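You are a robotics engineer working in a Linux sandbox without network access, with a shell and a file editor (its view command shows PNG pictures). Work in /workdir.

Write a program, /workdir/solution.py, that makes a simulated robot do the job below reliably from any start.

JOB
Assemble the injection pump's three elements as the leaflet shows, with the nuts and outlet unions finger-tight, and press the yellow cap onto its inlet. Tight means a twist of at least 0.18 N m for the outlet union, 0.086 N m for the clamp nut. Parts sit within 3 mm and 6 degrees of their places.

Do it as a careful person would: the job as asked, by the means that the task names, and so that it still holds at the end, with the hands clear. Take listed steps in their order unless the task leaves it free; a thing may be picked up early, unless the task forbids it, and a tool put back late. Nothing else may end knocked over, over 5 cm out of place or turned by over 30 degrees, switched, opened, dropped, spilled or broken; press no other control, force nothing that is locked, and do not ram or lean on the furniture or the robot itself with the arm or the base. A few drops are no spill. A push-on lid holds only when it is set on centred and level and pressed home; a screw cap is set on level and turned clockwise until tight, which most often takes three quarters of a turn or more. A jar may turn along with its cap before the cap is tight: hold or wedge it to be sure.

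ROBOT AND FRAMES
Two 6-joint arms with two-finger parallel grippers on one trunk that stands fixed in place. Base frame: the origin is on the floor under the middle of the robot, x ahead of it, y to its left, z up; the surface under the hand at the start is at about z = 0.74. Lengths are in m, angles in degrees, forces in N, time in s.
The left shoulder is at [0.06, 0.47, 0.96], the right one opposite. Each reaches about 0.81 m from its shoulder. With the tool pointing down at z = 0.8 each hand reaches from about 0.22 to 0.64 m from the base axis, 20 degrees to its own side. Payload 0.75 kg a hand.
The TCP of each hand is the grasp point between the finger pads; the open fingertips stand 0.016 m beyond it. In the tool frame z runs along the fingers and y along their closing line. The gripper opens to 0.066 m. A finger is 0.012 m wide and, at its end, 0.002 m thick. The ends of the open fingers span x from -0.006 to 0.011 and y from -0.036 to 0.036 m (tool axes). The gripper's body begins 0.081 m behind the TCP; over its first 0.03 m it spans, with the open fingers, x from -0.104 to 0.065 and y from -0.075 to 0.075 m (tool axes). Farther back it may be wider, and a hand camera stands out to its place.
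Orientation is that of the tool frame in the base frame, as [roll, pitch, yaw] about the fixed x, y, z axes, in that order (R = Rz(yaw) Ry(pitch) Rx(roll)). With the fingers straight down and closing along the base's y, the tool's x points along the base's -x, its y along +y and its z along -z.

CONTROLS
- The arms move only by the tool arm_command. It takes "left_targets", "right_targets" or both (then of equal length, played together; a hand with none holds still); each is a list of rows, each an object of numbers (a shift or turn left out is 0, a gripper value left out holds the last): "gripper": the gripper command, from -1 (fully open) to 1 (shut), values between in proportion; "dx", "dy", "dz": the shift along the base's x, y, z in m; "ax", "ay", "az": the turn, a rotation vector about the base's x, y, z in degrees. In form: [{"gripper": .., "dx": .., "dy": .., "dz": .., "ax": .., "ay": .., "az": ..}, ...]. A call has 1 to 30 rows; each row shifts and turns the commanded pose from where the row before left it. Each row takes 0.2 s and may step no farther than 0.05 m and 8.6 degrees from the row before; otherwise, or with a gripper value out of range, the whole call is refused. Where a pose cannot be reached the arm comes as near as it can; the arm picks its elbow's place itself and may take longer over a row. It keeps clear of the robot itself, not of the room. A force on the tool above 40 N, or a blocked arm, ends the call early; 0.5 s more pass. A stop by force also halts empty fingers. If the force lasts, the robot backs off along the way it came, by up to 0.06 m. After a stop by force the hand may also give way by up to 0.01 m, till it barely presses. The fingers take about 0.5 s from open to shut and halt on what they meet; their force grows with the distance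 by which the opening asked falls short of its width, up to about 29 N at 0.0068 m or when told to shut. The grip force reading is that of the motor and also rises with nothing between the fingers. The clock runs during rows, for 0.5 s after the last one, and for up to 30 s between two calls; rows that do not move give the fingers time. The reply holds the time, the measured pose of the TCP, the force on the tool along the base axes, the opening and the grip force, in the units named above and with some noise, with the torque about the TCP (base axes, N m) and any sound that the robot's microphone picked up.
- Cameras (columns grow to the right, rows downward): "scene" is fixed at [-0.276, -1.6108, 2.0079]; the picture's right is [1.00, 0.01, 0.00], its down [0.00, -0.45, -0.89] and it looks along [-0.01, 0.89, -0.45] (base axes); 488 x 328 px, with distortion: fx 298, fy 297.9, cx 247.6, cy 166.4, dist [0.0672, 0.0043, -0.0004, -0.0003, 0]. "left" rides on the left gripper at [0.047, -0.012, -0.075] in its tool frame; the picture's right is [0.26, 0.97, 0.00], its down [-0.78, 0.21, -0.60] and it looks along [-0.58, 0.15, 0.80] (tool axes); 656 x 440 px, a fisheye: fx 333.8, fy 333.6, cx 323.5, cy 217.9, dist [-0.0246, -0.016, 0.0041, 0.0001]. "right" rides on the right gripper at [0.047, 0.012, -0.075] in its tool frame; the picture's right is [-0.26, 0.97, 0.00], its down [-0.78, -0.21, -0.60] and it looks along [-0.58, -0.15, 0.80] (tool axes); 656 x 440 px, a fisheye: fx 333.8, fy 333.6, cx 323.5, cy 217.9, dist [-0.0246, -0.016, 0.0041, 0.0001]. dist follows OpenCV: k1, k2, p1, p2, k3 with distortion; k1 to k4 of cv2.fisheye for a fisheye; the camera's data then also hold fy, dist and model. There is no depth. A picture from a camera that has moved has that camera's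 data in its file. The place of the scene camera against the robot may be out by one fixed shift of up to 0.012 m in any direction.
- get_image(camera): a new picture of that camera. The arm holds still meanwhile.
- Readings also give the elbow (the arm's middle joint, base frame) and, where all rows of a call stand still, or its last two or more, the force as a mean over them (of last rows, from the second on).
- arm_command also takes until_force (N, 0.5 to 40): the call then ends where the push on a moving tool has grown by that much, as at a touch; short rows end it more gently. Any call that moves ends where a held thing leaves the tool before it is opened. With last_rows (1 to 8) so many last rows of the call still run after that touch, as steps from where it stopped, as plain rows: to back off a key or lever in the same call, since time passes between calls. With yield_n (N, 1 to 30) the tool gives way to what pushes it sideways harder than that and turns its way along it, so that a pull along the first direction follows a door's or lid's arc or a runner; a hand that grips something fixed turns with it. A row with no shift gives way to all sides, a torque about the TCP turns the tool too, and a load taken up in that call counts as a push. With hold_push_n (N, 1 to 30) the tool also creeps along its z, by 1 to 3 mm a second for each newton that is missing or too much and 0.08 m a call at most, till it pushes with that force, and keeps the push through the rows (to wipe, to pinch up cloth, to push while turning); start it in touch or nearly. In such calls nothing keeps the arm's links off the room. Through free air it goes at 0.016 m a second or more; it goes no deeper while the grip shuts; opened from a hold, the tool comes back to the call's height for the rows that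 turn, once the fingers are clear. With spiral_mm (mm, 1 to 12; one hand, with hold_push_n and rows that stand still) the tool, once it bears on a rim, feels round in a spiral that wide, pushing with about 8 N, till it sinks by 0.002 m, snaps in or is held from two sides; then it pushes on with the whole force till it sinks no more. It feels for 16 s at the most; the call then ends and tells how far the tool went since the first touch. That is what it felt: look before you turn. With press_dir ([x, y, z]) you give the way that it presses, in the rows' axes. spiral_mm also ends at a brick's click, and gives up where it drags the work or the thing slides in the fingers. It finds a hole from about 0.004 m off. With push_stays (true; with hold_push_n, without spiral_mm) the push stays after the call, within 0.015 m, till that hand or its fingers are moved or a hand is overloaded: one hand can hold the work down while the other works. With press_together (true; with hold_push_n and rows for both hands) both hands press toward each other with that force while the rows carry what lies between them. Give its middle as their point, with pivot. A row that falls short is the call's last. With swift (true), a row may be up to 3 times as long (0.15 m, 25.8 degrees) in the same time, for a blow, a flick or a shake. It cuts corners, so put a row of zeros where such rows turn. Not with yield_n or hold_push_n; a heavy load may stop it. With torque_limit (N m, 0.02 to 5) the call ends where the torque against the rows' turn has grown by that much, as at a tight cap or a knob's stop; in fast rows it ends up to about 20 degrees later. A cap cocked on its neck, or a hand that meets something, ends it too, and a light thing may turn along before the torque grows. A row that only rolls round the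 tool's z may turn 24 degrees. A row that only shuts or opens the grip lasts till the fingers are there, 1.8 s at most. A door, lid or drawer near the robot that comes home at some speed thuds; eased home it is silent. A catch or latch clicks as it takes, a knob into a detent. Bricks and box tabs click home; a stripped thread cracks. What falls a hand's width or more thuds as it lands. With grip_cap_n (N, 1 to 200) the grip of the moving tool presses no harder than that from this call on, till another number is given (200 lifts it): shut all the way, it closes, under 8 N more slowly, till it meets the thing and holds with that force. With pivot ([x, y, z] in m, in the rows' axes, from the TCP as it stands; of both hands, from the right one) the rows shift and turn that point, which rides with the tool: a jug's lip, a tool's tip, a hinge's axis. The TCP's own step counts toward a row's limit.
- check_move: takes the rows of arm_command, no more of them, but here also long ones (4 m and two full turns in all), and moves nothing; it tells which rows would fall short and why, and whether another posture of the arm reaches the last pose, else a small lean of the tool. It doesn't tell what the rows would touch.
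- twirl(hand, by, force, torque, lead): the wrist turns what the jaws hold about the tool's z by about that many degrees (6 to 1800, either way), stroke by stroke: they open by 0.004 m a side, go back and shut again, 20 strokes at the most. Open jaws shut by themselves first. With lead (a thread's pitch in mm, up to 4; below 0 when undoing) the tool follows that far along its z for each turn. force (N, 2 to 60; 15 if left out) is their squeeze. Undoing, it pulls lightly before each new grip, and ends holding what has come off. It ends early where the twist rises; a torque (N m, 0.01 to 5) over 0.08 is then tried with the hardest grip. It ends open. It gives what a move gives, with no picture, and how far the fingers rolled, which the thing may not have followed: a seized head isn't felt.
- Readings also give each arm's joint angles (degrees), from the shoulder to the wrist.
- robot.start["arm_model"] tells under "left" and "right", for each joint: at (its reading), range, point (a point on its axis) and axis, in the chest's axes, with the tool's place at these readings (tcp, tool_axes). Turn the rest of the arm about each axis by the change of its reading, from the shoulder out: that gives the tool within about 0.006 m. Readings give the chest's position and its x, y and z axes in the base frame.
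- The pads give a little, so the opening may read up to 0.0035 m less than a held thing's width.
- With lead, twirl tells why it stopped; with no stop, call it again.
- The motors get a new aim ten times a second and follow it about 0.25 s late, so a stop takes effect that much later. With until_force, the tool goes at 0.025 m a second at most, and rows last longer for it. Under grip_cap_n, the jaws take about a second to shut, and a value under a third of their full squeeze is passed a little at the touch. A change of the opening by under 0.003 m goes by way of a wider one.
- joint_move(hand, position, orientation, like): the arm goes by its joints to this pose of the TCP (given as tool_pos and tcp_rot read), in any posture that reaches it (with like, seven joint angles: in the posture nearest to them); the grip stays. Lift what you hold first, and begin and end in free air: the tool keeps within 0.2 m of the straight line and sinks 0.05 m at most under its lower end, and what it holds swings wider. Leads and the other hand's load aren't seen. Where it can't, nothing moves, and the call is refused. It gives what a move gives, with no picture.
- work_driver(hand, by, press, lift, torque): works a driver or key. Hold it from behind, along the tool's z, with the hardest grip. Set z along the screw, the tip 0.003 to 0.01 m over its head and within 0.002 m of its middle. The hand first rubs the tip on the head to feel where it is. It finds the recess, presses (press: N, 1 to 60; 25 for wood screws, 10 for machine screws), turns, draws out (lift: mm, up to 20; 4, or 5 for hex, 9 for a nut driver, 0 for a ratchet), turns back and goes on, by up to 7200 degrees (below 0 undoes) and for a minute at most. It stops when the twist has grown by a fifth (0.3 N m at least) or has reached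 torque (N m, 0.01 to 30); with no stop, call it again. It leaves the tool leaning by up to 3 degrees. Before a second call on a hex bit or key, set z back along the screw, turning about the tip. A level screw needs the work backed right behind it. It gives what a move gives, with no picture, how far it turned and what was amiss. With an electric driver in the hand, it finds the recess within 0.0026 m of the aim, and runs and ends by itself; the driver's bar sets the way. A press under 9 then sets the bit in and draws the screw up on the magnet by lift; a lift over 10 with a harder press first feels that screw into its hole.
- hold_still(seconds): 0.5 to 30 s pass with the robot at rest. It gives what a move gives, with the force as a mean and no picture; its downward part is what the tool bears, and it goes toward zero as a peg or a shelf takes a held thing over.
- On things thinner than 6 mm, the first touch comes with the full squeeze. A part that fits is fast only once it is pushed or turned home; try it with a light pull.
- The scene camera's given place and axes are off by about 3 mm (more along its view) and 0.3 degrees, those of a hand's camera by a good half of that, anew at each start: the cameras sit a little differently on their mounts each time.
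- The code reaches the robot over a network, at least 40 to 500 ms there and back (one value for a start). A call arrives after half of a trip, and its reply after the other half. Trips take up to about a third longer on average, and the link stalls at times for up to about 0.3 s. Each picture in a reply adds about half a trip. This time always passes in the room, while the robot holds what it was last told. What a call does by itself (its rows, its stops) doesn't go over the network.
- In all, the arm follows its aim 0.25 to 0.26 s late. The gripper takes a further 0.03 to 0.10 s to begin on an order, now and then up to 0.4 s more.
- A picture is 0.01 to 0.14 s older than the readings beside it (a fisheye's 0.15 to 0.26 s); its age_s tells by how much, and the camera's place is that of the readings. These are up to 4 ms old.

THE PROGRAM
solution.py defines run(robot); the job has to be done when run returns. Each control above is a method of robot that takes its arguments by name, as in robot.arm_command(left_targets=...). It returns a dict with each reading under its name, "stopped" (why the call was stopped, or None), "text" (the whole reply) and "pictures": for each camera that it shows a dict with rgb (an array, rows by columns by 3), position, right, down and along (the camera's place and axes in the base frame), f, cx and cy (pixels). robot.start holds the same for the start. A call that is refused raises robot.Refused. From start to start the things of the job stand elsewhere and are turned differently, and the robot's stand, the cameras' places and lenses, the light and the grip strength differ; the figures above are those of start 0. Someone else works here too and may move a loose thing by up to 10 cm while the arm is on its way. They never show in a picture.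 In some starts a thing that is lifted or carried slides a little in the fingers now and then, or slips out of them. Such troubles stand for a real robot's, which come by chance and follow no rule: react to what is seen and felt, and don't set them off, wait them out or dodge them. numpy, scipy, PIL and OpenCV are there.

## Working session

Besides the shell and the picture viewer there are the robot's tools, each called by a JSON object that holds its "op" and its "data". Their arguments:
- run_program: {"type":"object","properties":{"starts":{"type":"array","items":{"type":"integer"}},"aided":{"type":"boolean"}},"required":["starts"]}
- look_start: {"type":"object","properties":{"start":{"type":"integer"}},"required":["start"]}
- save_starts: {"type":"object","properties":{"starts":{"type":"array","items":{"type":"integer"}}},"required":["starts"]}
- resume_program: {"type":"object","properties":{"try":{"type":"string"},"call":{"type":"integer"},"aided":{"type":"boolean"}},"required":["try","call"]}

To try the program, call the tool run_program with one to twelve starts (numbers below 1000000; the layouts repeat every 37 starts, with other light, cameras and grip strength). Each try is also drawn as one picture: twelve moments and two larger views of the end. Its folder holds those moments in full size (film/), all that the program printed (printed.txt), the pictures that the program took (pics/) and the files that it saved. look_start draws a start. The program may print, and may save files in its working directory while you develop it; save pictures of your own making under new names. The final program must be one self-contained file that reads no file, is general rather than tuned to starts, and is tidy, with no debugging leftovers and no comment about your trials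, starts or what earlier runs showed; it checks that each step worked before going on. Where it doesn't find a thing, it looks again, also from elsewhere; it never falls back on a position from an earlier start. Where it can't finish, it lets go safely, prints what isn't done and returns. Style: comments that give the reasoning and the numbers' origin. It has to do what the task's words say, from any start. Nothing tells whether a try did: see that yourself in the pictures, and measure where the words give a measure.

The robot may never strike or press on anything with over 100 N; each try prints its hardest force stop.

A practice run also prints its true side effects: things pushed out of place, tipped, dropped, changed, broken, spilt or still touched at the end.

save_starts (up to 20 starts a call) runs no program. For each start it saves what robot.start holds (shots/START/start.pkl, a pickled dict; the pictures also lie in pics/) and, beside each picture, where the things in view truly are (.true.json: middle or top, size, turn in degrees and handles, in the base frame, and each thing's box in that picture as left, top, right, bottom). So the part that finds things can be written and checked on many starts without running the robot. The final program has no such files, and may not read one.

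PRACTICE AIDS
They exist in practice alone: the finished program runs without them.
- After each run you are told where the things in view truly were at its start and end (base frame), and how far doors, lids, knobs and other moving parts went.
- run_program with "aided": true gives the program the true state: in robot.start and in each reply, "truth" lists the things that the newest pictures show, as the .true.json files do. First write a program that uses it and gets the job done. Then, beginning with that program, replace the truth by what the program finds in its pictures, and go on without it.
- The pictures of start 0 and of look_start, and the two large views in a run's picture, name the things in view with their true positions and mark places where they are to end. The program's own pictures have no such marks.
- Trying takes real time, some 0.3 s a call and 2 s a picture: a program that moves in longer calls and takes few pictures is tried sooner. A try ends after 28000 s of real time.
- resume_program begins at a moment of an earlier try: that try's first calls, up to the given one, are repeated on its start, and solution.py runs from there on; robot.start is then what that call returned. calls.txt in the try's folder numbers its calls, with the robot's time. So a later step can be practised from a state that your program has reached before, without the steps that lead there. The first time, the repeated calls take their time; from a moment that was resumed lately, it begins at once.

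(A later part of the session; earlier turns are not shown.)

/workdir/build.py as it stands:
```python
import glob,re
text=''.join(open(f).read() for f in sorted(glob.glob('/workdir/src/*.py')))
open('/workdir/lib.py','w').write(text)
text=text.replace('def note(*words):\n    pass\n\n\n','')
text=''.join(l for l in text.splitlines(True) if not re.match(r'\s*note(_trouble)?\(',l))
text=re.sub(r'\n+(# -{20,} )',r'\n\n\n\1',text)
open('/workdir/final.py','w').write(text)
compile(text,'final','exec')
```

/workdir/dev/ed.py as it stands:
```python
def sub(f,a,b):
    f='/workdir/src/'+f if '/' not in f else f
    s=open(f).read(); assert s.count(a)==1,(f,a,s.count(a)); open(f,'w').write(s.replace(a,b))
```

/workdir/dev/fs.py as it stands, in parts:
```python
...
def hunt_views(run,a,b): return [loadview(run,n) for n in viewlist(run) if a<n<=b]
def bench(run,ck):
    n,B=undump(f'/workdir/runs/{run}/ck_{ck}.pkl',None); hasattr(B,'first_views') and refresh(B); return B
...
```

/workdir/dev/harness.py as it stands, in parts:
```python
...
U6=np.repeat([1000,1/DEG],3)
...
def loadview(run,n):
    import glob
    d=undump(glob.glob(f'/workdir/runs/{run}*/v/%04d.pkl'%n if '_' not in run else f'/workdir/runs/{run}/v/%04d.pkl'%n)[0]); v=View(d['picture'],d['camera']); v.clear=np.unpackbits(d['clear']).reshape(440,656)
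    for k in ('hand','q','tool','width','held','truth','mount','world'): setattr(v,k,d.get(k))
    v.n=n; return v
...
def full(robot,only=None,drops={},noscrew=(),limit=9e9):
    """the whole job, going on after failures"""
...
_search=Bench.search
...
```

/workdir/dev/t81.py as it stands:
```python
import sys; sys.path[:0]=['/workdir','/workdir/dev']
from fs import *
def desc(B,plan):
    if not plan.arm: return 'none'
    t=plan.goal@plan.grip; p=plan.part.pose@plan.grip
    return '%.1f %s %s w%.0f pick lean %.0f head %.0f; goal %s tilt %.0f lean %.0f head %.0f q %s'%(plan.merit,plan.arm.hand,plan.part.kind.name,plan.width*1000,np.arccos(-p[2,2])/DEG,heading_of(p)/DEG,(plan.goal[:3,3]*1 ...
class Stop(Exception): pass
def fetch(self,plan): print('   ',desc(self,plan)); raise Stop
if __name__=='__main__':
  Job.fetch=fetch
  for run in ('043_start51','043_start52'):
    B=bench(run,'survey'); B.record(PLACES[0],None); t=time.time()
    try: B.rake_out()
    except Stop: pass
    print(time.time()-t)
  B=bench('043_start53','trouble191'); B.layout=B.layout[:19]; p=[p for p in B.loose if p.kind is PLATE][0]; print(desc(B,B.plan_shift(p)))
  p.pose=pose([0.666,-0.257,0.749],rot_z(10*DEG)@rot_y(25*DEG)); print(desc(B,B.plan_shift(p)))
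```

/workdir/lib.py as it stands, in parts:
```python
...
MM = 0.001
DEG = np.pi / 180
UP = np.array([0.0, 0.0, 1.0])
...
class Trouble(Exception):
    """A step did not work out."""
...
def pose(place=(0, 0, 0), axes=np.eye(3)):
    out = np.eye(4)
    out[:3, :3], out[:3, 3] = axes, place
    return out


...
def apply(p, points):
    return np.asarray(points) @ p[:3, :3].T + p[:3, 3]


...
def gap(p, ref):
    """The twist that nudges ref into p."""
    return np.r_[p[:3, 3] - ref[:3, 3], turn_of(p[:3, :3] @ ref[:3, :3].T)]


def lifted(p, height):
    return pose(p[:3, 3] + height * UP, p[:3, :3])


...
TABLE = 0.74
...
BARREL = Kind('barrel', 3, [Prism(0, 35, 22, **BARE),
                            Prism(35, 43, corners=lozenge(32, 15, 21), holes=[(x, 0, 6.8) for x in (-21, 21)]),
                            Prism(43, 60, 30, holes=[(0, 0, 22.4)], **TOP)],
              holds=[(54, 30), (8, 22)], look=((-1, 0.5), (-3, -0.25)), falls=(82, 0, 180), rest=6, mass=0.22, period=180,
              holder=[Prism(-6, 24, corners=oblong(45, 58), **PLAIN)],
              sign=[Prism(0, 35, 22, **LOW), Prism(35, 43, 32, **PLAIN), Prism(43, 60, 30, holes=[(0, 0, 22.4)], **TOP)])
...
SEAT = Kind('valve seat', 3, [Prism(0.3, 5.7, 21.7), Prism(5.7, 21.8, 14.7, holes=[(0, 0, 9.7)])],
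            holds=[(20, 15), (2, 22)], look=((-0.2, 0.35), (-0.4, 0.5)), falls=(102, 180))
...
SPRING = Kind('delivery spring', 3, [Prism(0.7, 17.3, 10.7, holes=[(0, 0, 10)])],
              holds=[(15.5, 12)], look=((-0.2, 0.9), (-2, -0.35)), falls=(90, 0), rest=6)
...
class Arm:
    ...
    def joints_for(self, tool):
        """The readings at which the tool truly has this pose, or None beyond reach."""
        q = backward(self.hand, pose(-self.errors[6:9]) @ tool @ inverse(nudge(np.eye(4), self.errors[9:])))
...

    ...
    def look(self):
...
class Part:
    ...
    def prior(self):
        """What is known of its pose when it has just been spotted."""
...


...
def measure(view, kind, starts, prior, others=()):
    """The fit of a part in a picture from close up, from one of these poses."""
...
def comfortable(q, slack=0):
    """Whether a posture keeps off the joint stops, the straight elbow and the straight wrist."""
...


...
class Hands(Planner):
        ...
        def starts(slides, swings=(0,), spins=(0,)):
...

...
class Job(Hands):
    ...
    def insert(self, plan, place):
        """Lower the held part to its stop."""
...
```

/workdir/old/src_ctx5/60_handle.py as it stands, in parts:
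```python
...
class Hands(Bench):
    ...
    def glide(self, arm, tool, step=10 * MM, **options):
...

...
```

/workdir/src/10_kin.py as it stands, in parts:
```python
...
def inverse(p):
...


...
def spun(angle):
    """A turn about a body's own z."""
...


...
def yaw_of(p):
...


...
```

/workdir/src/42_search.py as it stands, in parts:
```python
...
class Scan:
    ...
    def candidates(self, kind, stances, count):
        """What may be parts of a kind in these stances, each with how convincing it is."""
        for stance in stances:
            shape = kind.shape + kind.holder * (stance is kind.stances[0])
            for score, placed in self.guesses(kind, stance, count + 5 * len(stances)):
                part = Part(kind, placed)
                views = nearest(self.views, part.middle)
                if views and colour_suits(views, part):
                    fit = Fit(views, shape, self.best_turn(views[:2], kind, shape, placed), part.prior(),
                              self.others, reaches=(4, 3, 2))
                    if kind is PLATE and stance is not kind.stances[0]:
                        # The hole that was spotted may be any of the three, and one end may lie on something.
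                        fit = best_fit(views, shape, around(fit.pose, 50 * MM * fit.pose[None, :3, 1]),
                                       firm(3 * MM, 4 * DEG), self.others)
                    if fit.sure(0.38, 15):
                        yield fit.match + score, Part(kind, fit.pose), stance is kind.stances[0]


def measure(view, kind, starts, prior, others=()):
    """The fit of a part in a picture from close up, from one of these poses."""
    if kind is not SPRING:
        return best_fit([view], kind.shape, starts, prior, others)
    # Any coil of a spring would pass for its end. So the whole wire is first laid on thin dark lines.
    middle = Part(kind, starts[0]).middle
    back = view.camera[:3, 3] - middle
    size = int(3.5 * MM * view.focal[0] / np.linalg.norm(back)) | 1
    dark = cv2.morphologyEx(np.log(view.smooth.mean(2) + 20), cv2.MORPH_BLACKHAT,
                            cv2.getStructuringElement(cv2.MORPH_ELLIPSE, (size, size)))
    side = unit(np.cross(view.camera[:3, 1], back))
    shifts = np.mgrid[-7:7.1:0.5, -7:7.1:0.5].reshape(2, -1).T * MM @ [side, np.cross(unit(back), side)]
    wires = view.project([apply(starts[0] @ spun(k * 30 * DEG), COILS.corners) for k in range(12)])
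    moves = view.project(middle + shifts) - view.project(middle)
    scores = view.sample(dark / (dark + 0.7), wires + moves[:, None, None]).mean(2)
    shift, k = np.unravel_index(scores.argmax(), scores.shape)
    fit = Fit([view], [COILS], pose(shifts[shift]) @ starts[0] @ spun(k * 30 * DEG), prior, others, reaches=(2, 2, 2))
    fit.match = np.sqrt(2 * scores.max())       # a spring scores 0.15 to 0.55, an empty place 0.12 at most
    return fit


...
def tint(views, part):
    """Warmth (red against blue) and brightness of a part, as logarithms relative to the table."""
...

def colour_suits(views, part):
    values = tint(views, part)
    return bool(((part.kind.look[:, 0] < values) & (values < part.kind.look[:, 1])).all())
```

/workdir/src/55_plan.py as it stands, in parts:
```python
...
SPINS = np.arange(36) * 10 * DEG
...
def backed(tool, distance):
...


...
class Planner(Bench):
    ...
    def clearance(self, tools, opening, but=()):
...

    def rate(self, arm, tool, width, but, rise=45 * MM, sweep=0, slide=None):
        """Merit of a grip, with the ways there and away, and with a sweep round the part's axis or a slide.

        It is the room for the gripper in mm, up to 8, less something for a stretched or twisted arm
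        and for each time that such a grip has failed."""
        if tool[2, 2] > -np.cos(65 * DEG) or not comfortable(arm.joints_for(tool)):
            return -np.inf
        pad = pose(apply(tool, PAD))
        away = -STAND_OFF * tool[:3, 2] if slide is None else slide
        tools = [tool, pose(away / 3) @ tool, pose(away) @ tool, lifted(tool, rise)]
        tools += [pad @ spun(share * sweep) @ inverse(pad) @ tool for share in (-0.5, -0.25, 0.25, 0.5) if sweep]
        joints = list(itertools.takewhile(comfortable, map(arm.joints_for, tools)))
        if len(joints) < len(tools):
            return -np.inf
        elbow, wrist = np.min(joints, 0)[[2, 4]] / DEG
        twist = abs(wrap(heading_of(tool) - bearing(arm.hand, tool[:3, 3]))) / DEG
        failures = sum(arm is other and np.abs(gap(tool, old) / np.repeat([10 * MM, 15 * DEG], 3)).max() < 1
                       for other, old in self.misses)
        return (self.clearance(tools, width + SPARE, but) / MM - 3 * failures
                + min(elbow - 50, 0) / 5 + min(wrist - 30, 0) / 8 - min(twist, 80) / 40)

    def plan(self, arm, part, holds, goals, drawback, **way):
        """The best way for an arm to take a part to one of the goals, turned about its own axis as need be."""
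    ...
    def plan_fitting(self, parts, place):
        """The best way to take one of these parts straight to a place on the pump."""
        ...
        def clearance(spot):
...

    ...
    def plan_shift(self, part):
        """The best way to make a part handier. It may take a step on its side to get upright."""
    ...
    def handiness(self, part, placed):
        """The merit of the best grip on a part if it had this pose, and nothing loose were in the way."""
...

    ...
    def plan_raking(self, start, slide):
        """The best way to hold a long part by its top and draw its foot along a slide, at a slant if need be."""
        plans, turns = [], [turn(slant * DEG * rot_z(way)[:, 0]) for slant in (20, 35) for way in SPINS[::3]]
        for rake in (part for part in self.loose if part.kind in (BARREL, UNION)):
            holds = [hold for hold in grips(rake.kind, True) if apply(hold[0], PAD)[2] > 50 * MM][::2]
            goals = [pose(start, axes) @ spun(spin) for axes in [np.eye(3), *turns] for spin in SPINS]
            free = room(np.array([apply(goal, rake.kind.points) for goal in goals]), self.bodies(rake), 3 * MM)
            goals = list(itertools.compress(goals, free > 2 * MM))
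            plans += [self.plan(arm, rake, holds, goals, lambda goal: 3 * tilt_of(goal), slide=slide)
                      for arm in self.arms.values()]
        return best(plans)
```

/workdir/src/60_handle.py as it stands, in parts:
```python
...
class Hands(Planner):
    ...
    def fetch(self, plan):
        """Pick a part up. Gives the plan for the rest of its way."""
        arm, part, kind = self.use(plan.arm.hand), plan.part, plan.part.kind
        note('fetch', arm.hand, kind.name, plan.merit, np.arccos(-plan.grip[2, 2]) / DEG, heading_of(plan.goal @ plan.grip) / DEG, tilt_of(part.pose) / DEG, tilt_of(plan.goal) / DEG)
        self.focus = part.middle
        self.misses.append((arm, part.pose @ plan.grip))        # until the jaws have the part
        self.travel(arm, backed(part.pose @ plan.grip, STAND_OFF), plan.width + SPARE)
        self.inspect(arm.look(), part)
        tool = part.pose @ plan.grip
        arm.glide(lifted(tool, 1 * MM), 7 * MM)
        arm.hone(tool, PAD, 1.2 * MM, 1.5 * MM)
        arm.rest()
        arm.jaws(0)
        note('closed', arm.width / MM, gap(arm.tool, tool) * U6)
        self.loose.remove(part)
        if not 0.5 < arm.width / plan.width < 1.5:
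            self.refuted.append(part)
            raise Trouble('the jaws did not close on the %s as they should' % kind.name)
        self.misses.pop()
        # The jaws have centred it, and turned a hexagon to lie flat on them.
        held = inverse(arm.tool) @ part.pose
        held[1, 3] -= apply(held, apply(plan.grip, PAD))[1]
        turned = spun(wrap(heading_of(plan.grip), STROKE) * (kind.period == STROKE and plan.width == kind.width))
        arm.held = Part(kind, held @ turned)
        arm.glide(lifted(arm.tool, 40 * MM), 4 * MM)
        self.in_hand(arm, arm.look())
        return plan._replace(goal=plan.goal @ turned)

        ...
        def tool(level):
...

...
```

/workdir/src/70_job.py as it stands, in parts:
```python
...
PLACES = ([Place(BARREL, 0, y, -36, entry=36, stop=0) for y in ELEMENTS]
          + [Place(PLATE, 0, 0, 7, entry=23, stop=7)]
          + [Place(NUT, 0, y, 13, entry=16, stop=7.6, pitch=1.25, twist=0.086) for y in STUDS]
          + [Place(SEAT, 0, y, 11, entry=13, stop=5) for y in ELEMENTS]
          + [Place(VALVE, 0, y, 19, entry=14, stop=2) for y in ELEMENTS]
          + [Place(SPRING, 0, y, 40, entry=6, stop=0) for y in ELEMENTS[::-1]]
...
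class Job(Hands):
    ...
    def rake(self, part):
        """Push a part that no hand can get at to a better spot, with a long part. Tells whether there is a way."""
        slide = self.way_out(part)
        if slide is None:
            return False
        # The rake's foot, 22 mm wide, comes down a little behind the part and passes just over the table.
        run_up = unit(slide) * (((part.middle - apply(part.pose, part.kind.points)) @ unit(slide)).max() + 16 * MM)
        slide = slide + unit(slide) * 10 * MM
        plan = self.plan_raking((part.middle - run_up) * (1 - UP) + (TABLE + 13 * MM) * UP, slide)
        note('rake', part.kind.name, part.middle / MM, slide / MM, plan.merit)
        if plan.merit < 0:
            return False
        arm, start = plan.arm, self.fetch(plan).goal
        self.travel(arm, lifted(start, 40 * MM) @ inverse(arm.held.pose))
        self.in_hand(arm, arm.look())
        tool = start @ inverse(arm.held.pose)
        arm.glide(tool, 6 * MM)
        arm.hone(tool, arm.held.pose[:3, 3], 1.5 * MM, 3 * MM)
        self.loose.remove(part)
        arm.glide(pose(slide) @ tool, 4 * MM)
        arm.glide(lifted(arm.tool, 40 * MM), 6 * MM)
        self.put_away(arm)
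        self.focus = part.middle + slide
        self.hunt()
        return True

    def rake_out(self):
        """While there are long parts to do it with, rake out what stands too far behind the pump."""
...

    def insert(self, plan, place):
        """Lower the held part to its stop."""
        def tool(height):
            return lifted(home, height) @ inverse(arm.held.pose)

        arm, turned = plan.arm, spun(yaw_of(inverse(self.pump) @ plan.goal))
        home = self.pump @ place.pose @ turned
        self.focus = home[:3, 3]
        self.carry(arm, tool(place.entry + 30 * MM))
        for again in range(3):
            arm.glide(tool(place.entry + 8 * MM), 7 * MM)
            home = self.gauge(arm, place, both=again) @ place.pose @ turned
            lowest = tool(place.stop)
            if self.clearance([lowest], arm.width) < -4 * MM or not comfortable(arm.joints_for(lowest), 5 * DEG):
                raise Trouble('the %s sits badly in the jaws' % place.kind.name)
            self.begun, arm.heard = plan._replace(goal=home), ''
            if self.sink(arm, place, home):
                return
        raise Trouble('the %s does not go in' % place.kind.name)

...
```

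```bash
cd /workdir && cat dev/ed.py && python3 - <<'E'
import sys; sys.path.insert(0,'dev')
from ed import sub
sub('42_search.py','''    fit.match = np.sqrt(2 * scores.max())''','''    fit.pose = fit.pose @ spun(-yaw_of(inverse(starts[0]) @ fit.pose))      # where the wire ends does not matter
    fit.match = np.sqrt(2 * scores.max())''')
sub('42_search.py','''                if views and colour_suits(views, part):
''','''                off = off_colour(views, part)
                if off < 0.25:
''')
sub('42_search.py','''yield fit.match + score, Part''','''yield fit.match + score - off, Part''')
sub('42_search.py','''def colour_suits(views, part):
    values = tint(views, part)
    return bool(((part.kind.look[:, 0] < values) & (values < part.kind.look[:, 1])).all())
''','''def off_colour(views, part):
    """How far a part's tint lies outside what is usual for its kind. Shadow and glare can do that."""
    values = tint(views, part)
    return np.abs(values - np.clip(values, *part.kind.look.T)).sum()
''')
E
python3 build.py; cat src/10_kin.py src/20_shape.py src/40_calib.py
```

```text
def sub(f,a,b):
    f='/workdir/src/'+f if '/' not in f else f
    s=open(f).read(); assert s.count(a)==1,(f,a,s.count(a)); open(f,'w').write(s.replace(a,b))
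import collections
import functools
import itertools

import cv2
import numpy as np
from scipy.spatial.transform import Rotation

MM = 0.001
DEG = np.pi / 180
UP = np.array([0.0, 0.0, 1.0])
HANDS = ('left', 'right')


class Trouble(Exception):
    """A step did not work out."""


def note(*words):
    pass


# ---------------------------------------------------------------- poses and kinematics

def unit(vectors):
    return vectors / (np.linalg.norm(vectors, axis=-1, keepdims=True) + 1e-12)


def rot_x(a):
    c, s = np.cos(a), np.sin(a)
    return np.array([[1, 0, 0], [0, c, -s], [0, s, c]])


def rot_y(a):
    c, s = np.cos(a), np.sin(a)
    return np.array([[c, 0, s], [0, 1, 0], [-s, 0, c]])


def rot_z(a):
    c, s = np.cos(a), np.sin(a)
    return np.array([[c, -s, 0], [s, c, 0], [0, 0, 1]])


def turn(vector):
    return cv2.Rodrigues(np.array(vector, float))[0]


def turn_of(matrix):
    return Rotation.from_matrix(matrix).as_rotvec()


def pose(place=(0, 0, 0), axes=np.eye(3)):
    out = np.eye(4)
    out[:3, :3], out[:3, 3] = axes, place
    return out


def inverse(p):
    return pose(-p[:3, :3].T @ p[:3, 3], p[:3, :3].T)


def apply(p, points):
    return np.asarray(points) @ p[:3, :3].T + p[:3, 3]


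def nudge(p, twist):
    """The pose shifted by twist[:3] and turned about its own origin by twist[3:] (outer axes)."""
    return pose(p[:3, 3] + twist[:3], turn(twist[3:]) @ p[:3, :3])


def gap(p, ref):
    """The twist that nudges ref into p."""
    return np.r_[p[:3, 3] - ref[:3, 3], turn_of(p[:3, :3] @ ref[:3, :3].T)]


def lifted(p, height):
    return pose(p[:3, 3] + height * UP, p[:3, :3])


def spun(angle):
    """A turn about a body's own z."""
    return pose(axes=rot_z(angle))


def tilt_of(p):
    return np.arccos(np.clip(p[2, 2], -1, 1))


def yaw_of(p):
    return np.arctan2(p[1, 0] - p[0, 1], p[0, 0] + p[1, 1])


def wrap(angle, period=2 * np.pi):
    return (angle + period / 2) % period - period / 2


def eased(count):
    """Shares of a way, up to 1, that begin and end slowly."""
    share = np.arange(1, count + 1) / count
    return share ** 2 * (3 - 2 * share)


def leaning(heading, lean):
    """Tool axes that lean from straight down toward a heading, with the camera underneath."""
    return rot_z(heading) @ rot_y(np.pi - lean)


# Link sizes as robot.start["arm_model"] gives them. The arms mirror each other.
MIRROR = {'left': -1.0, 'right': 1.0}
SHOULDER = {'left': np.array([0.06, 0.47, 0.96]), 'right': np.array([0.06, -0.47, 0.96])}
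UPPER_ARM = np.array([0.06, 0.0, 0.3])
FOREARM = 0.3
WRIST_TO_TCP = 0.1997


def chain(hand, q):
    """Tool pose, elbow and wrist centre for six joint angles."""
    m = MIRROR[hand]
    upper = rot_z(m * q[0]) @ rot_y(q[1])
    fore = upper @ rot_y(q[2])
    elbow = SHOULDER[hand] + upper @ UPPER_ARM
    wrist = elbow + FOREARM * fore[:, 2]
    axes = fore @ rot_z(m * q[3]) @ rot_y(q[4]) @ rot_z(m * q[5])
    return pose(wrist + WRIST_TO_TCP * axes[:, 2], axes), elbow, wrist


def forward(hand, q):
    return chain(hand, q)[0]


def jacobian(hand, q):
    here = forward(hand, q)
    return np.array([gap(forward(hand, q + d), here) for d in np.eye(6) * 1e-5]).T / 1e-5


def backward(hand, tool):
    """Joint angles for a tool pose (elbow up, wrist bent down), or None beyond reach."""
    m = MIRROR[hand]
    w = tool[:3, 3] - WRIST_TO_TCP * tool[:3, 2] - SHOULDER[hand]
    upper, crank = np.linalg.norm(UPPER_ARM), np.arctan2(UPPER_ARM[0], UPPER_ARM[2])
    cosine = (w @ w - upper ** 2 - FOREARM ** 2) / (2 * upper * FOREARM)
    if abs(cosine) > 1:
        return None
    bend, waist = np.arccos(cosine), np.arctan2(w[1], w[0])
    shoulder = (np.arctan2(np.hypot(w[0], w[1]), w[2]) - crank
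                - np.arctan2(FOREARM * np.sin(bend), upper + FOREARM * np.cos(bend)))
    r = (rot_z(waist) @ rot_y(shoulder + bend + crank)).T @ tool[:3, :3]
    return np.array([m * waist, shoulder, bend + crank, m * np.arctan2(r[1, 2], r[0, 2]),
                     np.arccos(np.clip(r[2, 2], -1, 1)), m * np.arctan2(r[2, 1], -r[2, 0])])


def bearing(hand, point):
    """Heading from a shoulder to a point."""
    d = np.asarray(point) - SHOULDER[hand]
    return np.arctan2(d[1], d[0])


def refine_joints(hand, coarse, tool):
    """Joint angles that explain a tool pose read to 0.1 mm, from angles read to 0.1 degree."""
    weight = np.repeat([1 / (0.1 * MM), 1 / (0.06 * DEG)], 3)
    system = np.vstack([jacobian(hand, coarse) * weight[:, None], np.eye(6) / (0.06 * DEG)])
    miss = gap(tool, forward(hand, coarse))
    return coarse + np.linalg.lstsq(system, np.r_[miss * weight, np.zeros(6)], rcond=None)[0]


def read_joints(reply, hand):
    axes = Rotation.from_euler('xyz', reply[hand + '_tcp_rot'], degrees=True).as_matrix()
    coarse = np.radians(np.delete(reply[hand + '_joint angles'], 2))    # the third entry is a dummy
    return refine_joints(hand, coarse, pose(reply[hand + '_tool_pos'], axes))


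def read_camera(picture):
    axes = np.array([picture['right'], picture['down'], picture['along']]).T
    return pose(picture['position'], Rotation.from_matrix(axes).as_matrix())



# ---------------------------------------------------------------- shapes and their visible edges

def along_line(a, b, spacing):
    count = int(np.linalg.norm(b - a) / spacing + 0.7)
    return (a + np.outer(np.arange(count) + 0.5, b - a) / max(count, 1),
            np.tile((b - a) / np.linalg.norm(b - a), (count, 1)))


def along_ring(centre, radius, z, spacing):
    a = np.linspace(0, 2 * np.pi, max(8, int(2 * np.pi * radius / spacing)), endpoint=False)
    c, s = np.cos(a), np.sin(a)
    return np.c_[centre[0] + radius * c, centre[1] + radius * s, z + 0 * a], np.c_[-s, c, 0 * a]


class Prism:
    """An upright round or convex prism, perhaps with round holes. Built in mm, kept in m."""

    def __init__(self, low, high, diameter=None, corners=None, at=(0, 0), holes=(), rims=(True, True), sides=True):
        self.low, self.high, self.at = low * MM, high * MM, np.array(at, float) * MM
        self.radius = None if diameter is None else diameter * MM / 2
        self.corners = None if corners is None else np.array(corners, float) * MM + self.at
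        self.holes = [(np.array([x, y]) * MM + self.at, d * MM / 2) for x, y, d in holes]
        self.rims, self.sides = rims, sides     # which of its edges show clearly in pictures
        self.extent = self.radius or np.linalg.norm(self.corners - self.at, axis=1).max()
        if corners is not None:
            self.runs = np.roll(self.corners, -1, 0) - self.corners
            self.normals = self.runs[:, ::-1] * [1, -1] / np.linalg.norm(self.runs, axis=1)[:, None]
            self.levels = (self.normals * self.corners).sum(1)

    def moved(self, placed, plain=False):
        """A copy for another frame, in which this one's stands upright. A plain copy is only in the way."""
        def flat(points):
            return np.asarray(points) @ placed[:2, :2].T / MM

        return Prism((self.low + placed[2, 3]) / MM, (self.high + placed[2, 3]) / MM,
                     self.radius and 2 * self.radius / MM, None if self.radius else flat(self.corners - self.at),
                     flat(self.at) + placed[:2, 3] / MM,
                     [(*flat(centre - self.at), 2 * radius / MM) for centre, radius in self.holes],
                     (False, False) if plain else self.rims, self.sides and not plain)

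    def rim(self, z, spacing):
        if self.radius:
            return [along_ring(self.at, self.radius, z, spacing)]
        return [along_line(np.r_[c, z], np.r_[c + run, z], spacing) for c, run in zip(self.corners, self.runs)]

    def edges(self, eye, spacing):
        """Points and tangents along its rims, creases and outline as seen from eye."""
        out = []
        for z in itertools.compress((self.low, self.high), self.rims):
            out += self.rim(z, spacing) + [along_ring(centre, radius, z, spacing) for centre, radius in self.holes]
        uprights = []
        if self.sides and self.radius:
            d = eye[:2] - self.at
            if np.linalg.norm(d) > self.radius:
                swing = np.arccos(self.radius / np.linalg.norm(d))
                uprights = [self.at + self.radius * np.array([np.cos(a), np.sin(a)])
                            for a in np.arctan2(d[1], d[0]) + np.array([swing, -swing])]
        elif self.sides:
            facing = self.normals @ eye[:2] > self.levels
            sharp = (self.normals * np.roll(self.normals, 1, 0)).sum(1) < np.cos(40 * DEG)
            uprights = self.corners[(facing != np.roll(facing, 1)) | (facing & sharp)]
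        return out + [along_line(np.r_[foot, self.low], np.r_[foot, self.high], spacing) for foot in uprights]

    def hides(self, points, eye, skin=0.15 * MM):
        """Whether it lies between each point and the eye; the skin keeps its own edges in sight."""
        ray = eye - points + 1e-12

        def within(centre, radius):
            d = points[:, :2] - centre
            a, b = (ray[:, :2] ** 2).sum(1), (d * ray[:, :2]).sum(1)
            root = np.sqrt(np.maximum(b * b - a * ((d * d).sum(1) - radius ** 2), 0))
            return (-b - root) / a, (-b + root) / a

        ends = (np.array([[self.low + skin], [self.high - skin]]) - points[:, 2]) / ray[:, 2]
        enter, leave = np.maximum(ends.min(0), 0), np.minimum(ends.max(0), 1)
        if self.radius:
            first, last = within(self.at, self.radius - skin)
        else:
            rate = ray[:, :2] @ self.normals.T + 1e-15
            cross = (self.levels - skin - points[:, :2] @ self.normals.T) / rate
            first, last = np.where(rate < 0, cross, -9).max(1), np.where(rate > 0, cross, 9).min(1)
        enter, leave = np.maximum(enter, first), np.minimum(leave, last)
        hidden = enter < leave
        for centre, radius in self.holes:
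            first, last = within(centre, radius + skin)
            hidden &= (enter < first) | (leave > last)
        return hidden

    def distance(self, points):
        """About how far each point lies outside it (holes left aside)."""
        if self.radius:
            aside = np.linalg.norm(points[..., :2] - self.at, axis=-1) - self.radius
        else:
            aside = (points[..., :2] @ self.normals.T - self.levels).max(-1)
        beyond = np.maximum(self.low - points[..., 2], points[..., 2] - self.high)
        return np.hypot(np.maximum(aside, 0), np.maximum(beyond, 0)) + np.minimum(np.maximum(aside, beyond), 0)


class Mark:
    """A line drawn on a shape, through corners given in mm. It hides nothing."""

    def __init__(self, corners):
        self.corners = np.array(corners, float) * MM

    def edges(self, eye, spacing):
        return [along_line(a, b, spacing) for a, b in zip(self.corners, self.corners[1:])]

    def hides(self, points, eye):
        return np.zeros(len(points), bool)

    def distance(self, points):
        return np.full(points.shape[:-1], np.inf)


class Wire(Mark):
    """A wire, 1.2 mm thick, through points given in mm."""

    def edges(self, eye, spacing):
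        runs = unit(np.gradient(self.corners, axis=0))
        across = unit(np.cross(runs, eye - self.corners))
        return [(self.corners + side * 0.6 * MM * across, runs) for side in (-1, 1)]


def oblong(length, width, radius=0):
    """Corners, anticlockwise, of a rectangle with rounded corners."""
    steps = np.linspace(0, np.pi / 2, 5 if radius else 1)
    return [(sx * (length / 2 - radius) + radius * np.cos(a + k * np.pi / 2),
             sy * (width / 2 - radius) + radius * np.sin(a + k * np.pi / 2))
            for k, (sx, sy) in enumerate([(1, 1), (-1, 1), (-1, -1), (1, -1)]) for a in steps]


def hexagon(across_flats):
    return [across_flats / np.sqrt(3) * np.array([np.cos(a), np.sin(a)]) for a in np.arange(6) * np.pi / 3]


def hidden_by(prisms, placed, points, eye):
    back = inverse(placed)
    points, eye = apply(back, points), apply(back, eye)
    hidden = np.zeros(len(points), bool)
    for prism in prisms:
        hidden |= prism.hides(points, eye)
    return hidden


def visible_edges(prisms, eye, spacing):
    """Edge points and tangents, in the shape's own frame, that the shape itself leaves in sight."""
    pieces = [piece for prism in prisms for piece in prism.edges(eye, spacing)]
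    points, tangents = (np.vstack(column) for column in zip(*pieces))
    seen = ~hidden_by(prisms, np.eye(4), points, eye)
    return points[seen], tangents[seen]


def lozenge(middle, end, reach):
    """Outline round a middle circle and two smaller ones at x = +-reach (diameters)."""
    flank = np.arccos((middle - end) / 2 / reach)
    half = [(reach + end / 2 * np.cos(a), end / 2 * np.sin(a)) for a in np.linspace(-flank, flank, 9)]
    half += [(middle / 2 * np.cos(a), middle / 2 * np.sin(a)) for a in np.linspace(flank, np.pi - flank, 5)]
    return np.vstack([half, -np.array(half)])

# ---------------------------------------------------------------- finding the pump, and calibrating on it

def spot_pump(view, expected=None):
    """The pump in a picture from a camera that is only roughly calibrated, or None.

    On a map of the level of its top face, the bores are three dark discs in a bright row."""
    cell, level = 2 * MM, TABLE + PUMP_HEIGHT
    offsets = np.arange(-150, 151) * cell
    grid = np.stack(np.broadcast_arrays(view.camera[0, 3] + offsets[:, None], view.camera[1, 3] + offsets, level), -1)
    pixels = view.project(grid)
    grey, shown = view.sample(view.smooth, pixels).mean(-1), view.shows(pixels).astype(np.float32)
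    radius = np.hypot(*np.mgrid[-10:11, -10:11]) * cell

    def mean(low, high):
        kernel = np.float32((radius >= low) & (radius < high))
        return cv2.filter2D(grey * shown, -1, kernel) / (cv2.filter2D(shown, -1, kernel) + 0.05 * kernel.sum())

    darkness = (mean(15 * MM, 20 * MM) - mean(0, 10 * MM)) * shown
    guesses = []
    for yaw, scale in itertools.product(np.arange(0, 180, 4) * DEG, (0.92, 1.0, 1.08)):
        step = rot_z(yaw)[:2, 1] * ELEMENTS[2] * MM * scale / cell
        row = np.minimum.reduce([cv2.warpAffine(darkness, np.c_[np.eye(2), k * step[::-1]], darkness.shape)
                                 for k in (-1, 0, 1)])
        spot = np.unravel_index(row.argmax(), row.shape)
        # A row that looks longer than it is lies nearer to the camera.
        guesses.append((row[spot], view.camera[:3, 3] + (grid[spot] - view.camera[:3, 3]) / scale, yaw))
    starts = [pose(place, rot_z(yaw + half)) for _, place, yaw in sorted(guesses, key=lambda guess: -guess[0])[:3]
              for half in (0, np.pi)]
    if expected is not None:
        # Closer than the bores are to each other, so that the row cannot be taken one bore off.
        starts = [start for start in starts if np.linalg.norm(gap(start, expected) / np.repeat([0.04, 0.4], 3)) < 1]
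        starts.append(expected)
    fits = [Fit([view], PUMP, start, firm(10 * MM, 4 * DEG), reaches=(12, 8, 5, 3, 2, 2)) for start in starts]
    # The top face is symmetric; the name plate and the inlet add evidence for the right way round.
    best = max(fits, key=lambda fit: (fit.match - 0.35) * fit.count)
    return best if best.sure(0.55, 250) else None


class Calibration:
    """Both arms' errors and the pump's pose, solved together from all sightings of the pump."""

    # Standard errors of an arm: the task gives 2 to 6 degrees at the tool, most of it in the wrist.
    ARM = np.r_[[0.7 * DEG] * 3, [2.5 * DEG] * 3, [1.5 * MM] * 3, [0.7 * MM] * 3, [0.1 * DEG] * 3]
    # The pump stands level on the table, anywhere and turned any way.
    STAND = np.array([1, 1, 3 * MM, 0.05 * DEG, 0.05 * DEG, 1])

    def __init__(self, arms):
        self.arms, self.sightings, self.pump = list(arms), [], None

    def add(self, arm, view, fit):
        seen = inverse(view.camera) @ fit.pose
        if self.pump is None:
            self.pump = pose([*fit.pose[:2, 3], TABLE + PUMP_HEIGHT], rot_z(yaw_of(fit.pose)))
        # The camera's pose is off by some 0.2 mm and 0.04 degrees that the errors do not explain.
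        lever = np.eye(6)
        lever[:3, 3:] = np.cross(np.eye(3), fit.pose[:3, 3] - view.camera[:3, 3]).T
        spread = 2 * np.linalg.inv(fit.information + np.eye(6)) + lever @ np.linalg.inv(firm(0.2 * MM, 0.04 * DEG)) @ lever.T
        self.sightings.append([arm, view.q, seen, np.linalg.cholesky(np.linalg.inv(spread)).T, None])

    def solve(self, afresh=False):
        """Gauss-Newton steps that give less weight to sightings far from the rest."""
        spreads = np.r_[self.ARM, self.ARM, self.STAND]
        for _ in range(5):
            level = pose([*self.pump[:2, 3], TABLE + PUMP_HEIGHT], rot_z(yaw_of(self.pump)))
            rows = [np.diag(1 / spreads)]
            misses = [np.r_[self.arms[0].errors, self.arms[1].errors, gap(self.pump, level)] / spreads]
            for sighting in self.sightings:
                arm, q, seen, whiten, slope = sighting
                here = arm.tool_at(q, arm.errors) @ arm.mount @ seen
                if afresh or slope is None:
                    slope = sighting[4] = np.array([gap(arm.tool_at(q, arm.errors + d) @ arm.mount @ seen, here)
                                                    for d in np.eye(15) * 1e-5]).T / 1e-5
                miss = whiten @ gap(here, self.pump)
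                weight = (1 + miss @ miss / 12) ** -0.5
                row = np.zeros((6, 36))
                row[:, 15 * self.arms.index(arm):][:, :15], row[:, 30:] = slope, -np.eye(6)
                rows.append(weight * whiten @ row)
                misses.append(weight * miss)
            step = -np.linalg.lstsq(np.vstack(rows), np.concatenate(misses), rcond=None)[0]
            for arm, part in zip(self.arms, (step[:15], step[15:30])):
                arm.errors = arm.errors + part
            self.pump = nudge(self.pump, step[30:])
```

```bash
cd /workdir && grep -v '^[0-9]* *~' runs/044_start48/notes.txt | grep -A14 -e '----- delivery spring' | cut -c1-170; cat dev/mock.py
```

```text
148 ----- delivery spring at y = 50 mm
148 plan 7.05
149 fetch right delivery spring 7.05 55.00 50.24 0.0056 0.0177
153 inspect [0.5 -0.2 0.8 0.0 0.0 -62.3] 0.806992 240 T[-0.9 -0.1 0.3] y-88 t0 z-117
154 !! arm_command None None ['right hand out of reach, approached as far as the arm can']
155 !! arm_command None stopped in row 8 (right hand): the force on the tool passed its limit at 40 N (the readings are from after the stop); the commanded pose is now th
155 TROUBLE lib.Trouble: stopped in row 8 (right hand): the force on the tool passed its limit at 40 N (the readings are from after the stop); the commanded pose is now t
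155 == ck trouble155 call 155 t 268.70 wall 266
158 plan 7.01
158 fetch right delivery spring 7.01 55.00 50.24 0.0225 0.0177
163 inspect [0.0 0.0 0.1 0.0 0.0 -2.5] 0.81787723 240 T[-0.9 -0.1 0.1] y-88 t0 z-117
164 hone [-0.3 -0.2 -1.4 0.0 0.1 0.0]
166 closed 10.40 [0.3 0.2 1.3 -0.1 -0.1 0.0]
169 in hand [0.0 -0.2 0.5 -0.2 0.3 -29.8] 0.9689183 240 T[-0.7 0.6 0.5] y-89 t0 z-77
169 TROUBLE lib.Trouble: a pose is out of reach ['mount', 'attempt', 'insert', 'insert', 'carry', 'travel', 'path_for']
# kinematic dry run of the job's logic on stored layouts
import sys; sys.path[:0]=['/workdir','/workdir/dev']
from harness import *
import harness,glob
class Robot:
    class Refused(Exception): pass
    def __init__(s,n):
        s.start=pickle.load(open(f'/workdir/shots/{n}/start.pkl','rb')); s.r=dict(s.start); s.cmd={h:forward(h,read_joints(s.start,h)) for h in HANDS}; s.kind=None; s.calls=0; s.least=1
    def go(s,h):
        q=backward(h,s.cmd[h]); assert q is not None,'unreachable'
        a=s.job.arms[h]; sag,band=a.statics(q); q=q+sag-a.trim; q=np.clip(a.q,q-band,q+band); T=forward(h,q); s.r=dict(s.r,stopped=None)
        s.r.update({h+'_tool_pos':list(T[:3,3]),h+'_tcp_rot':list(Rotation.from_matrix(T[:3,:3]).as_euler('xyz',degrees=True)),h+'_joint angles':list(np.insert(q/DEG,2,0))}); return s.r
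    def joint_move(s,hand,position,orientation,like):
        s.calls+=1; s.cmd[hand]=pose(position,Rotation.from_euler('xyz',orientation,degrees=True).as_matrix()); return s.go(hand)
    def arm_command(s,**k):
        s.calls+=1; h=[x for x in HANDS if x+'_targets' in k][0]; assert 0<len(k[h+'_targets'])<=30
        for r in k[h+'_targets']:
            d=np.array([r[x] for x in 'dx dy dz ax ay az'.split()]); assert np.linalg.norm(d[:3])<0.05*(3 if k.get('swift') else 1) and np.linalg.norm(d[3:])<8.6*(3 if k.get('swift') else 1),d
            s.cmd[h]=nudge(s.cmd[h],d*np.repeat([1,DEG],3))
        w=(1-r['gripper'])/2*FULL_OPENING
        s.r[h+'_grip_width']=w if w>1e-4 else s.width+np.random.uniform(-1,0.5)*MM
        r=s.go(h); r['heard']='snap' if 'hold_push_n' in k else ''; return r
class FakeFit:
    def __init__(s,views,prisms,start,*a,**k): s.pose=start; s.match=0.7; s.count=200
    def sure(s,*a): return True
lib.Fit=FakeFit
class FakeView:
    picture=None; camera=np.eye(4)
    def __init__(s,*a): pass
    def cover(s,*a): pass
lib.View=FakeView
def look(self): self.rest(); return FakeView()
Arm.look=look
_fetch=Hands.fetch
def fetch(self,plan):
    plan.arm.robot.width=plan.width; print(' %s%s:%.1f/%.0f'%(plan.arm.hand[0],plan.part.kind.name.split()[-1][:3],plan.merit,np.degrees(np.arctan2(-plan.grip[2,0],-plan.grip[2,2]))),end=''); return _fetch(self,plan)
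Hands.fetch=fetch
def layout(n):
    th={}
    if n<10:
        for t in pickle.load(open(f'/workdir/dev/sv{n}.pkl','rb'))[2]: th[t['name'],tuple(t['centre'])]=t
    else:
        for f in glob.glob(f'/workdir/shots/{n}/pics/*.true.json'):
            J=json.load(open(f))
            for t in (J if isinstance(J,list) else J['things']): th[t['name'],tuple(t['centre'])]=t
    return list(th.values())
def make(n):
    R=Robot(n); B=R.job=Job(R); rs=np.random.RandomState(n); sh=np.r_[rs.uniform(-10,10,2)*MM,0]
    B.calibration.pump=pose(TRUE_PUMP+sh)
    for t in layout(n):
        K=[k for k in KINDS if k.name.split()[-1]==t['name'].split()[-1]]
        if K:
            K=K[0]; p=Part(K,pose(np.r_[t['centre'][:2],t['foot_top_z'][0]]+sh,rot_z((t['yaw']+90)*DEG))); B.loose.append(p)
            B.layout.append(Part(K,p.pose))
    return R,B
if __name__=='__main__':
  for n in map(int,sys.argv[1:]):
    harness.OUT[0]=open('/tmp/mock%d.txt'%n,'w'); R,B=make(n); t=time.time(); print('\n#',n,[(k.name,c) for k,c in B.missing().items()],end='')
    B.hunt=lambda *a:None
    for place in PLACES:
        if any(p.kind is place.kind for p in B.loose):
            try: B.mount(place); print(' |',end='')
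            except Trouble as e: print('FAIL',e)
    print(' calls',R.calls,'%.0fs'%(time.time()-t))
```

```bash
cd /workdir && python3 - <<'E'
import sys; sys.path.insert(0,'dev')
from ed import sub
sub('55_plan.py','''    def rate(self, arm, tool''','''    def will_do(self, arm, tool, opening, but=()):
        """Whether a planned pose is still fair, now that the part has been measured anew."""
        return comfortable(arm.joints_for(tool), 5 * DEG) and self.clearance([tool], opening, but) > -4 * MM

    def rate(self, arm, tool''')
sub('60_handle.py','''        tool = part.pose @ plan.grip
        arm.glide(lifted(tool, 1 * MM), 7 * MM)''','''        tool = part.pose @ plan.grip
        if not self.will_do(arm, tool, arm.opening, [part]):
            raise Trouble('the %s has to be gripped another way' % kind.name)
        arm.glide(lifted(tool, 1 * MM), 7 * MM)''')
sub('70_job.py','''            lowest = tool(place.stop)
            if self.clearance([lowest], arm.width) < -4 * MM or not comfortable(arm.joints_for(lowest), 5 * DEG):
''','''            if not self.will_do(arm, tool(place.stop), arm.width):
''')
E
python3 build.py && cat > dev/t90.py <<'E'
import sys; sys.path[:0]=['/workdir','/workdir/dev']
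from fs import *
v=loadview('044_start48',153); pump,loose,built,layout=v.world
p=min((p for p in loose if p.kind is SPRING),key=lambda p:np.linalg.norm(p.middle-apply(v.tool,[0,0,0.07])))
f=measure(v,SPRING,[p.pose],p.prior()); print(gap(f.pose,p.pose)*U6,f.match)
run='044_start51'
B=bench(run,'p00'); V=hunt_views(run,110,126); harness._search(B,V,0.6)
print(off_colour([],p))
for run in ('044_start51','044_start52','044_start15'):
    if run!='044_start51': B=bench(run,'p00')
    for p in B.loose:
        if p.kind in (SEAT,BARREL): print(run,p.kind.name,(p.middle*1000).round(),B.plan_fitting([p],PLACES[6 if p.kind is SEAT else 1]).merit,B.plan_shift(p).merit,B.handiness(p,p.pose))
E
python3 dev/t90.py
cat > solution.py <<'E'
import sys; sys.path[:0]=['/workdir','/workdir/dev']
from harness import *
def run(robot):
    full(robot)
E
rm -rf runs/038_*/v runs/038_*/pics runs/03[0-9]_*/film
```

```text
[ 0.54 -0.25  0.8   0.01  0.02 -0.  ] 0.806992
   candidate valve seat 0.69 0.00 [703.4 163.2 750.9] 0.0040 T[0.5 -0.8 1.1] y-150 t0 z-123
 found valve seat 0.69 [703.4 163.2 750.9]
   candidate valve seat 0.55 0.10 [480.5 307.7 749.4] 102.67 T[-21.3 21.3 2.5] y-52 t0 z-123
   candidate valve seat 0.51 0.0670 [485.2 142.1 749.5] 103.20 T--
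   candidate valve seat 0.51 0.11 [480.3 260.8 749.6] 102.77 T[-21.2 68.2 2.4] y-52 t0 z-123
   candidate valve seat 0.50 0.00 [463.6 272.9 749.5] 99.81 T[-4.5 56.1 2.5] y-52 t0 z-123
   candidate valve seat 0.50 0.11 [480.3 274.0 749.5] 102.72 T[-21.2 55.0 2.5] y-52 t0 z-123
   candidate valve seat 0.49 0.14 [480.3 284.9 749.5] 102.69 T[-21.2 44.1 2.4] y-52 t0 z-123
   candidate valve seat 0.21 0.10 [696.2 164.5 750.2] 176.23 T[7.6 -2.0 1.8] y-150 t0 z-123
   candidate valve seat 0.18 0.10 [478.9 229.8 750.9] 179.73 T[-19.8 99.2 1.0] y-52 t0 z-123
   candidate valve seat -0.0580 0.36 [491.7 230.8 750.8] 177.45 T[46.4 90.1 1.1] y-63 t0 z-123
nan
044_start51 barrel [653. 251. 776.] 11.019559799890368 10.864724585726279 7.988399253238073
044_start51 valve seat [536. 321. 751.] 9.551204361560718 12.909617908489828 7.935865281878531
044_start51 valve seat [457. 328. 752.] 9.599498935495333 11.888197930304422 7.245460341161982
044_start51 barrel [380.  20. 770.] 9.909920021909894 -inf 7.922575306223563
044_start51 valve seat [703. 163. 751.] -inf -2.2330369255111733 0.5129743533410255
044_start52 valve seat [598. 356. 751.] 9.227316374624452 12.93310435742854 7.951077758860072
044_start52 valve seat [456. 278. 751.] 9.261605624156084 12.427937127510713 7.546943974925812
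044_start52 barrel [381.  19. 770.] 9.939271196280435 -inf 7.941726544516893
044_start52 barrel [656. 238. 777.] 10.556693251857604 10.512722445176168 7.9362770254193675
044_start52 valve seat [686. 150. 752.] -2.0295533120646727 -1.8811981713917985 5.308913651737535
044_start15 barrel [658. 298. 775.] 10.757738307750571 10.746666379505927 7.87648802999737
044_start15 valve seat [599. 358. 750.] 9.239502419219397 12.937511481165853 7.9552790980801005
044_start15 valve seat [457. 279. 751.] 9.22986096591952 12.428694011072 7.548225122005019
044_start15 barrel [380.  18. 770.] 9.979652360807927 -inf 7.932869390294436
044_start15 valve seat [665. 150. 751.] 9.243095188458764 8.0752106446854 7.210345983691337
```

```bash
cd /workdir && python3 - <<'E'
import sys; sys.path.insert(0,'dev')
from ed import sub
sub('55_plan.py','''            goals = [pose(start, axes) @ spun(spin) for axes in [np.eye(3), *turns] for spin in SPINS]''','''            goals = [backed(pose(start, axes), 6 * MM) @ spun(spin) for axes in [np.eye(3), *turns] for spin in SPINS]''')
sub('55_plan.py','''and draw its foot along a slide, at a slant if need be."""''','''and draw its foot along a slide, at a slant if need be.

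        start: where the middle of what pushes is to begin. That lies 6 mm up from the foot."""''')
sub('70_job.py','(TABLE + 13 * MM) * UP, slide)','(TABLE + 18 * MM) * UP, slide)')
E
python3 build.py && cat > dev/t90.py <<'E'
import sys; sys.path[:0]=['/workdir','/workdir/dev']
from t81 import *
Job.fetch=fetch
run='044_start51'
B=bench(run,'p00'); V=hunt_views(run,110,126); harness.OUT[0]=open('/dev/null','w'); harness._search(B,V,0.6); harness.OUT[0]=None
try: B.rake_out()
except Stop: pass
for run in ('044_start51','044_start52'):
    if run!='044_start51': B=bench(run,'p00')
    B.loose=[p for p in B.loose if p.kind is not BARREL]
    for p in B.loose:
        if p.kind in (SEAT,BARREL): print(run,p.kind.name,(p.middle*1000).round(),B.plan_fitting([p],PLACES[6 if p.kind is SEAT else 1]).merit,B.plan_shift(p).merit,B.handiness(p,p.pose))
E
python3 dev/t90.py
```

```text
 rake valve seat [703.4 163.2 750.9] [-17.5 30.3 0.0] 10.26
    10.3 left barrel w30 pick lean 20 head -21; goal [719. 137. 753.] tilt 35 lean 54 head -43 q [ 18.  62.  53.  62.  31. -64.]
044_start51 valve seat [536. 321. 751.] 9.551204361560718 12.810668550810952 7.935865281878531
044_start51 valve seat [457. 328. 752.] 9.599498935495333 12.491623375809473 7.245460341161982
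044_start51 valve seat [703. 163. 751.] 1.3988447117172496 1.3534215796368447 0.5129743533410255
044_start52 valve seat [598. 356. 751.] 9.227316374624452 12.792121902374063 7.951077758860072
044_start52 valve seat [456. 278. 751.] 9.261605624156084 12.445936942741962 7.546943974925812
044_start52 valve seat [686. 150. 752.] 7.329703819179203 7.345211454144486 5.308913651737535
```

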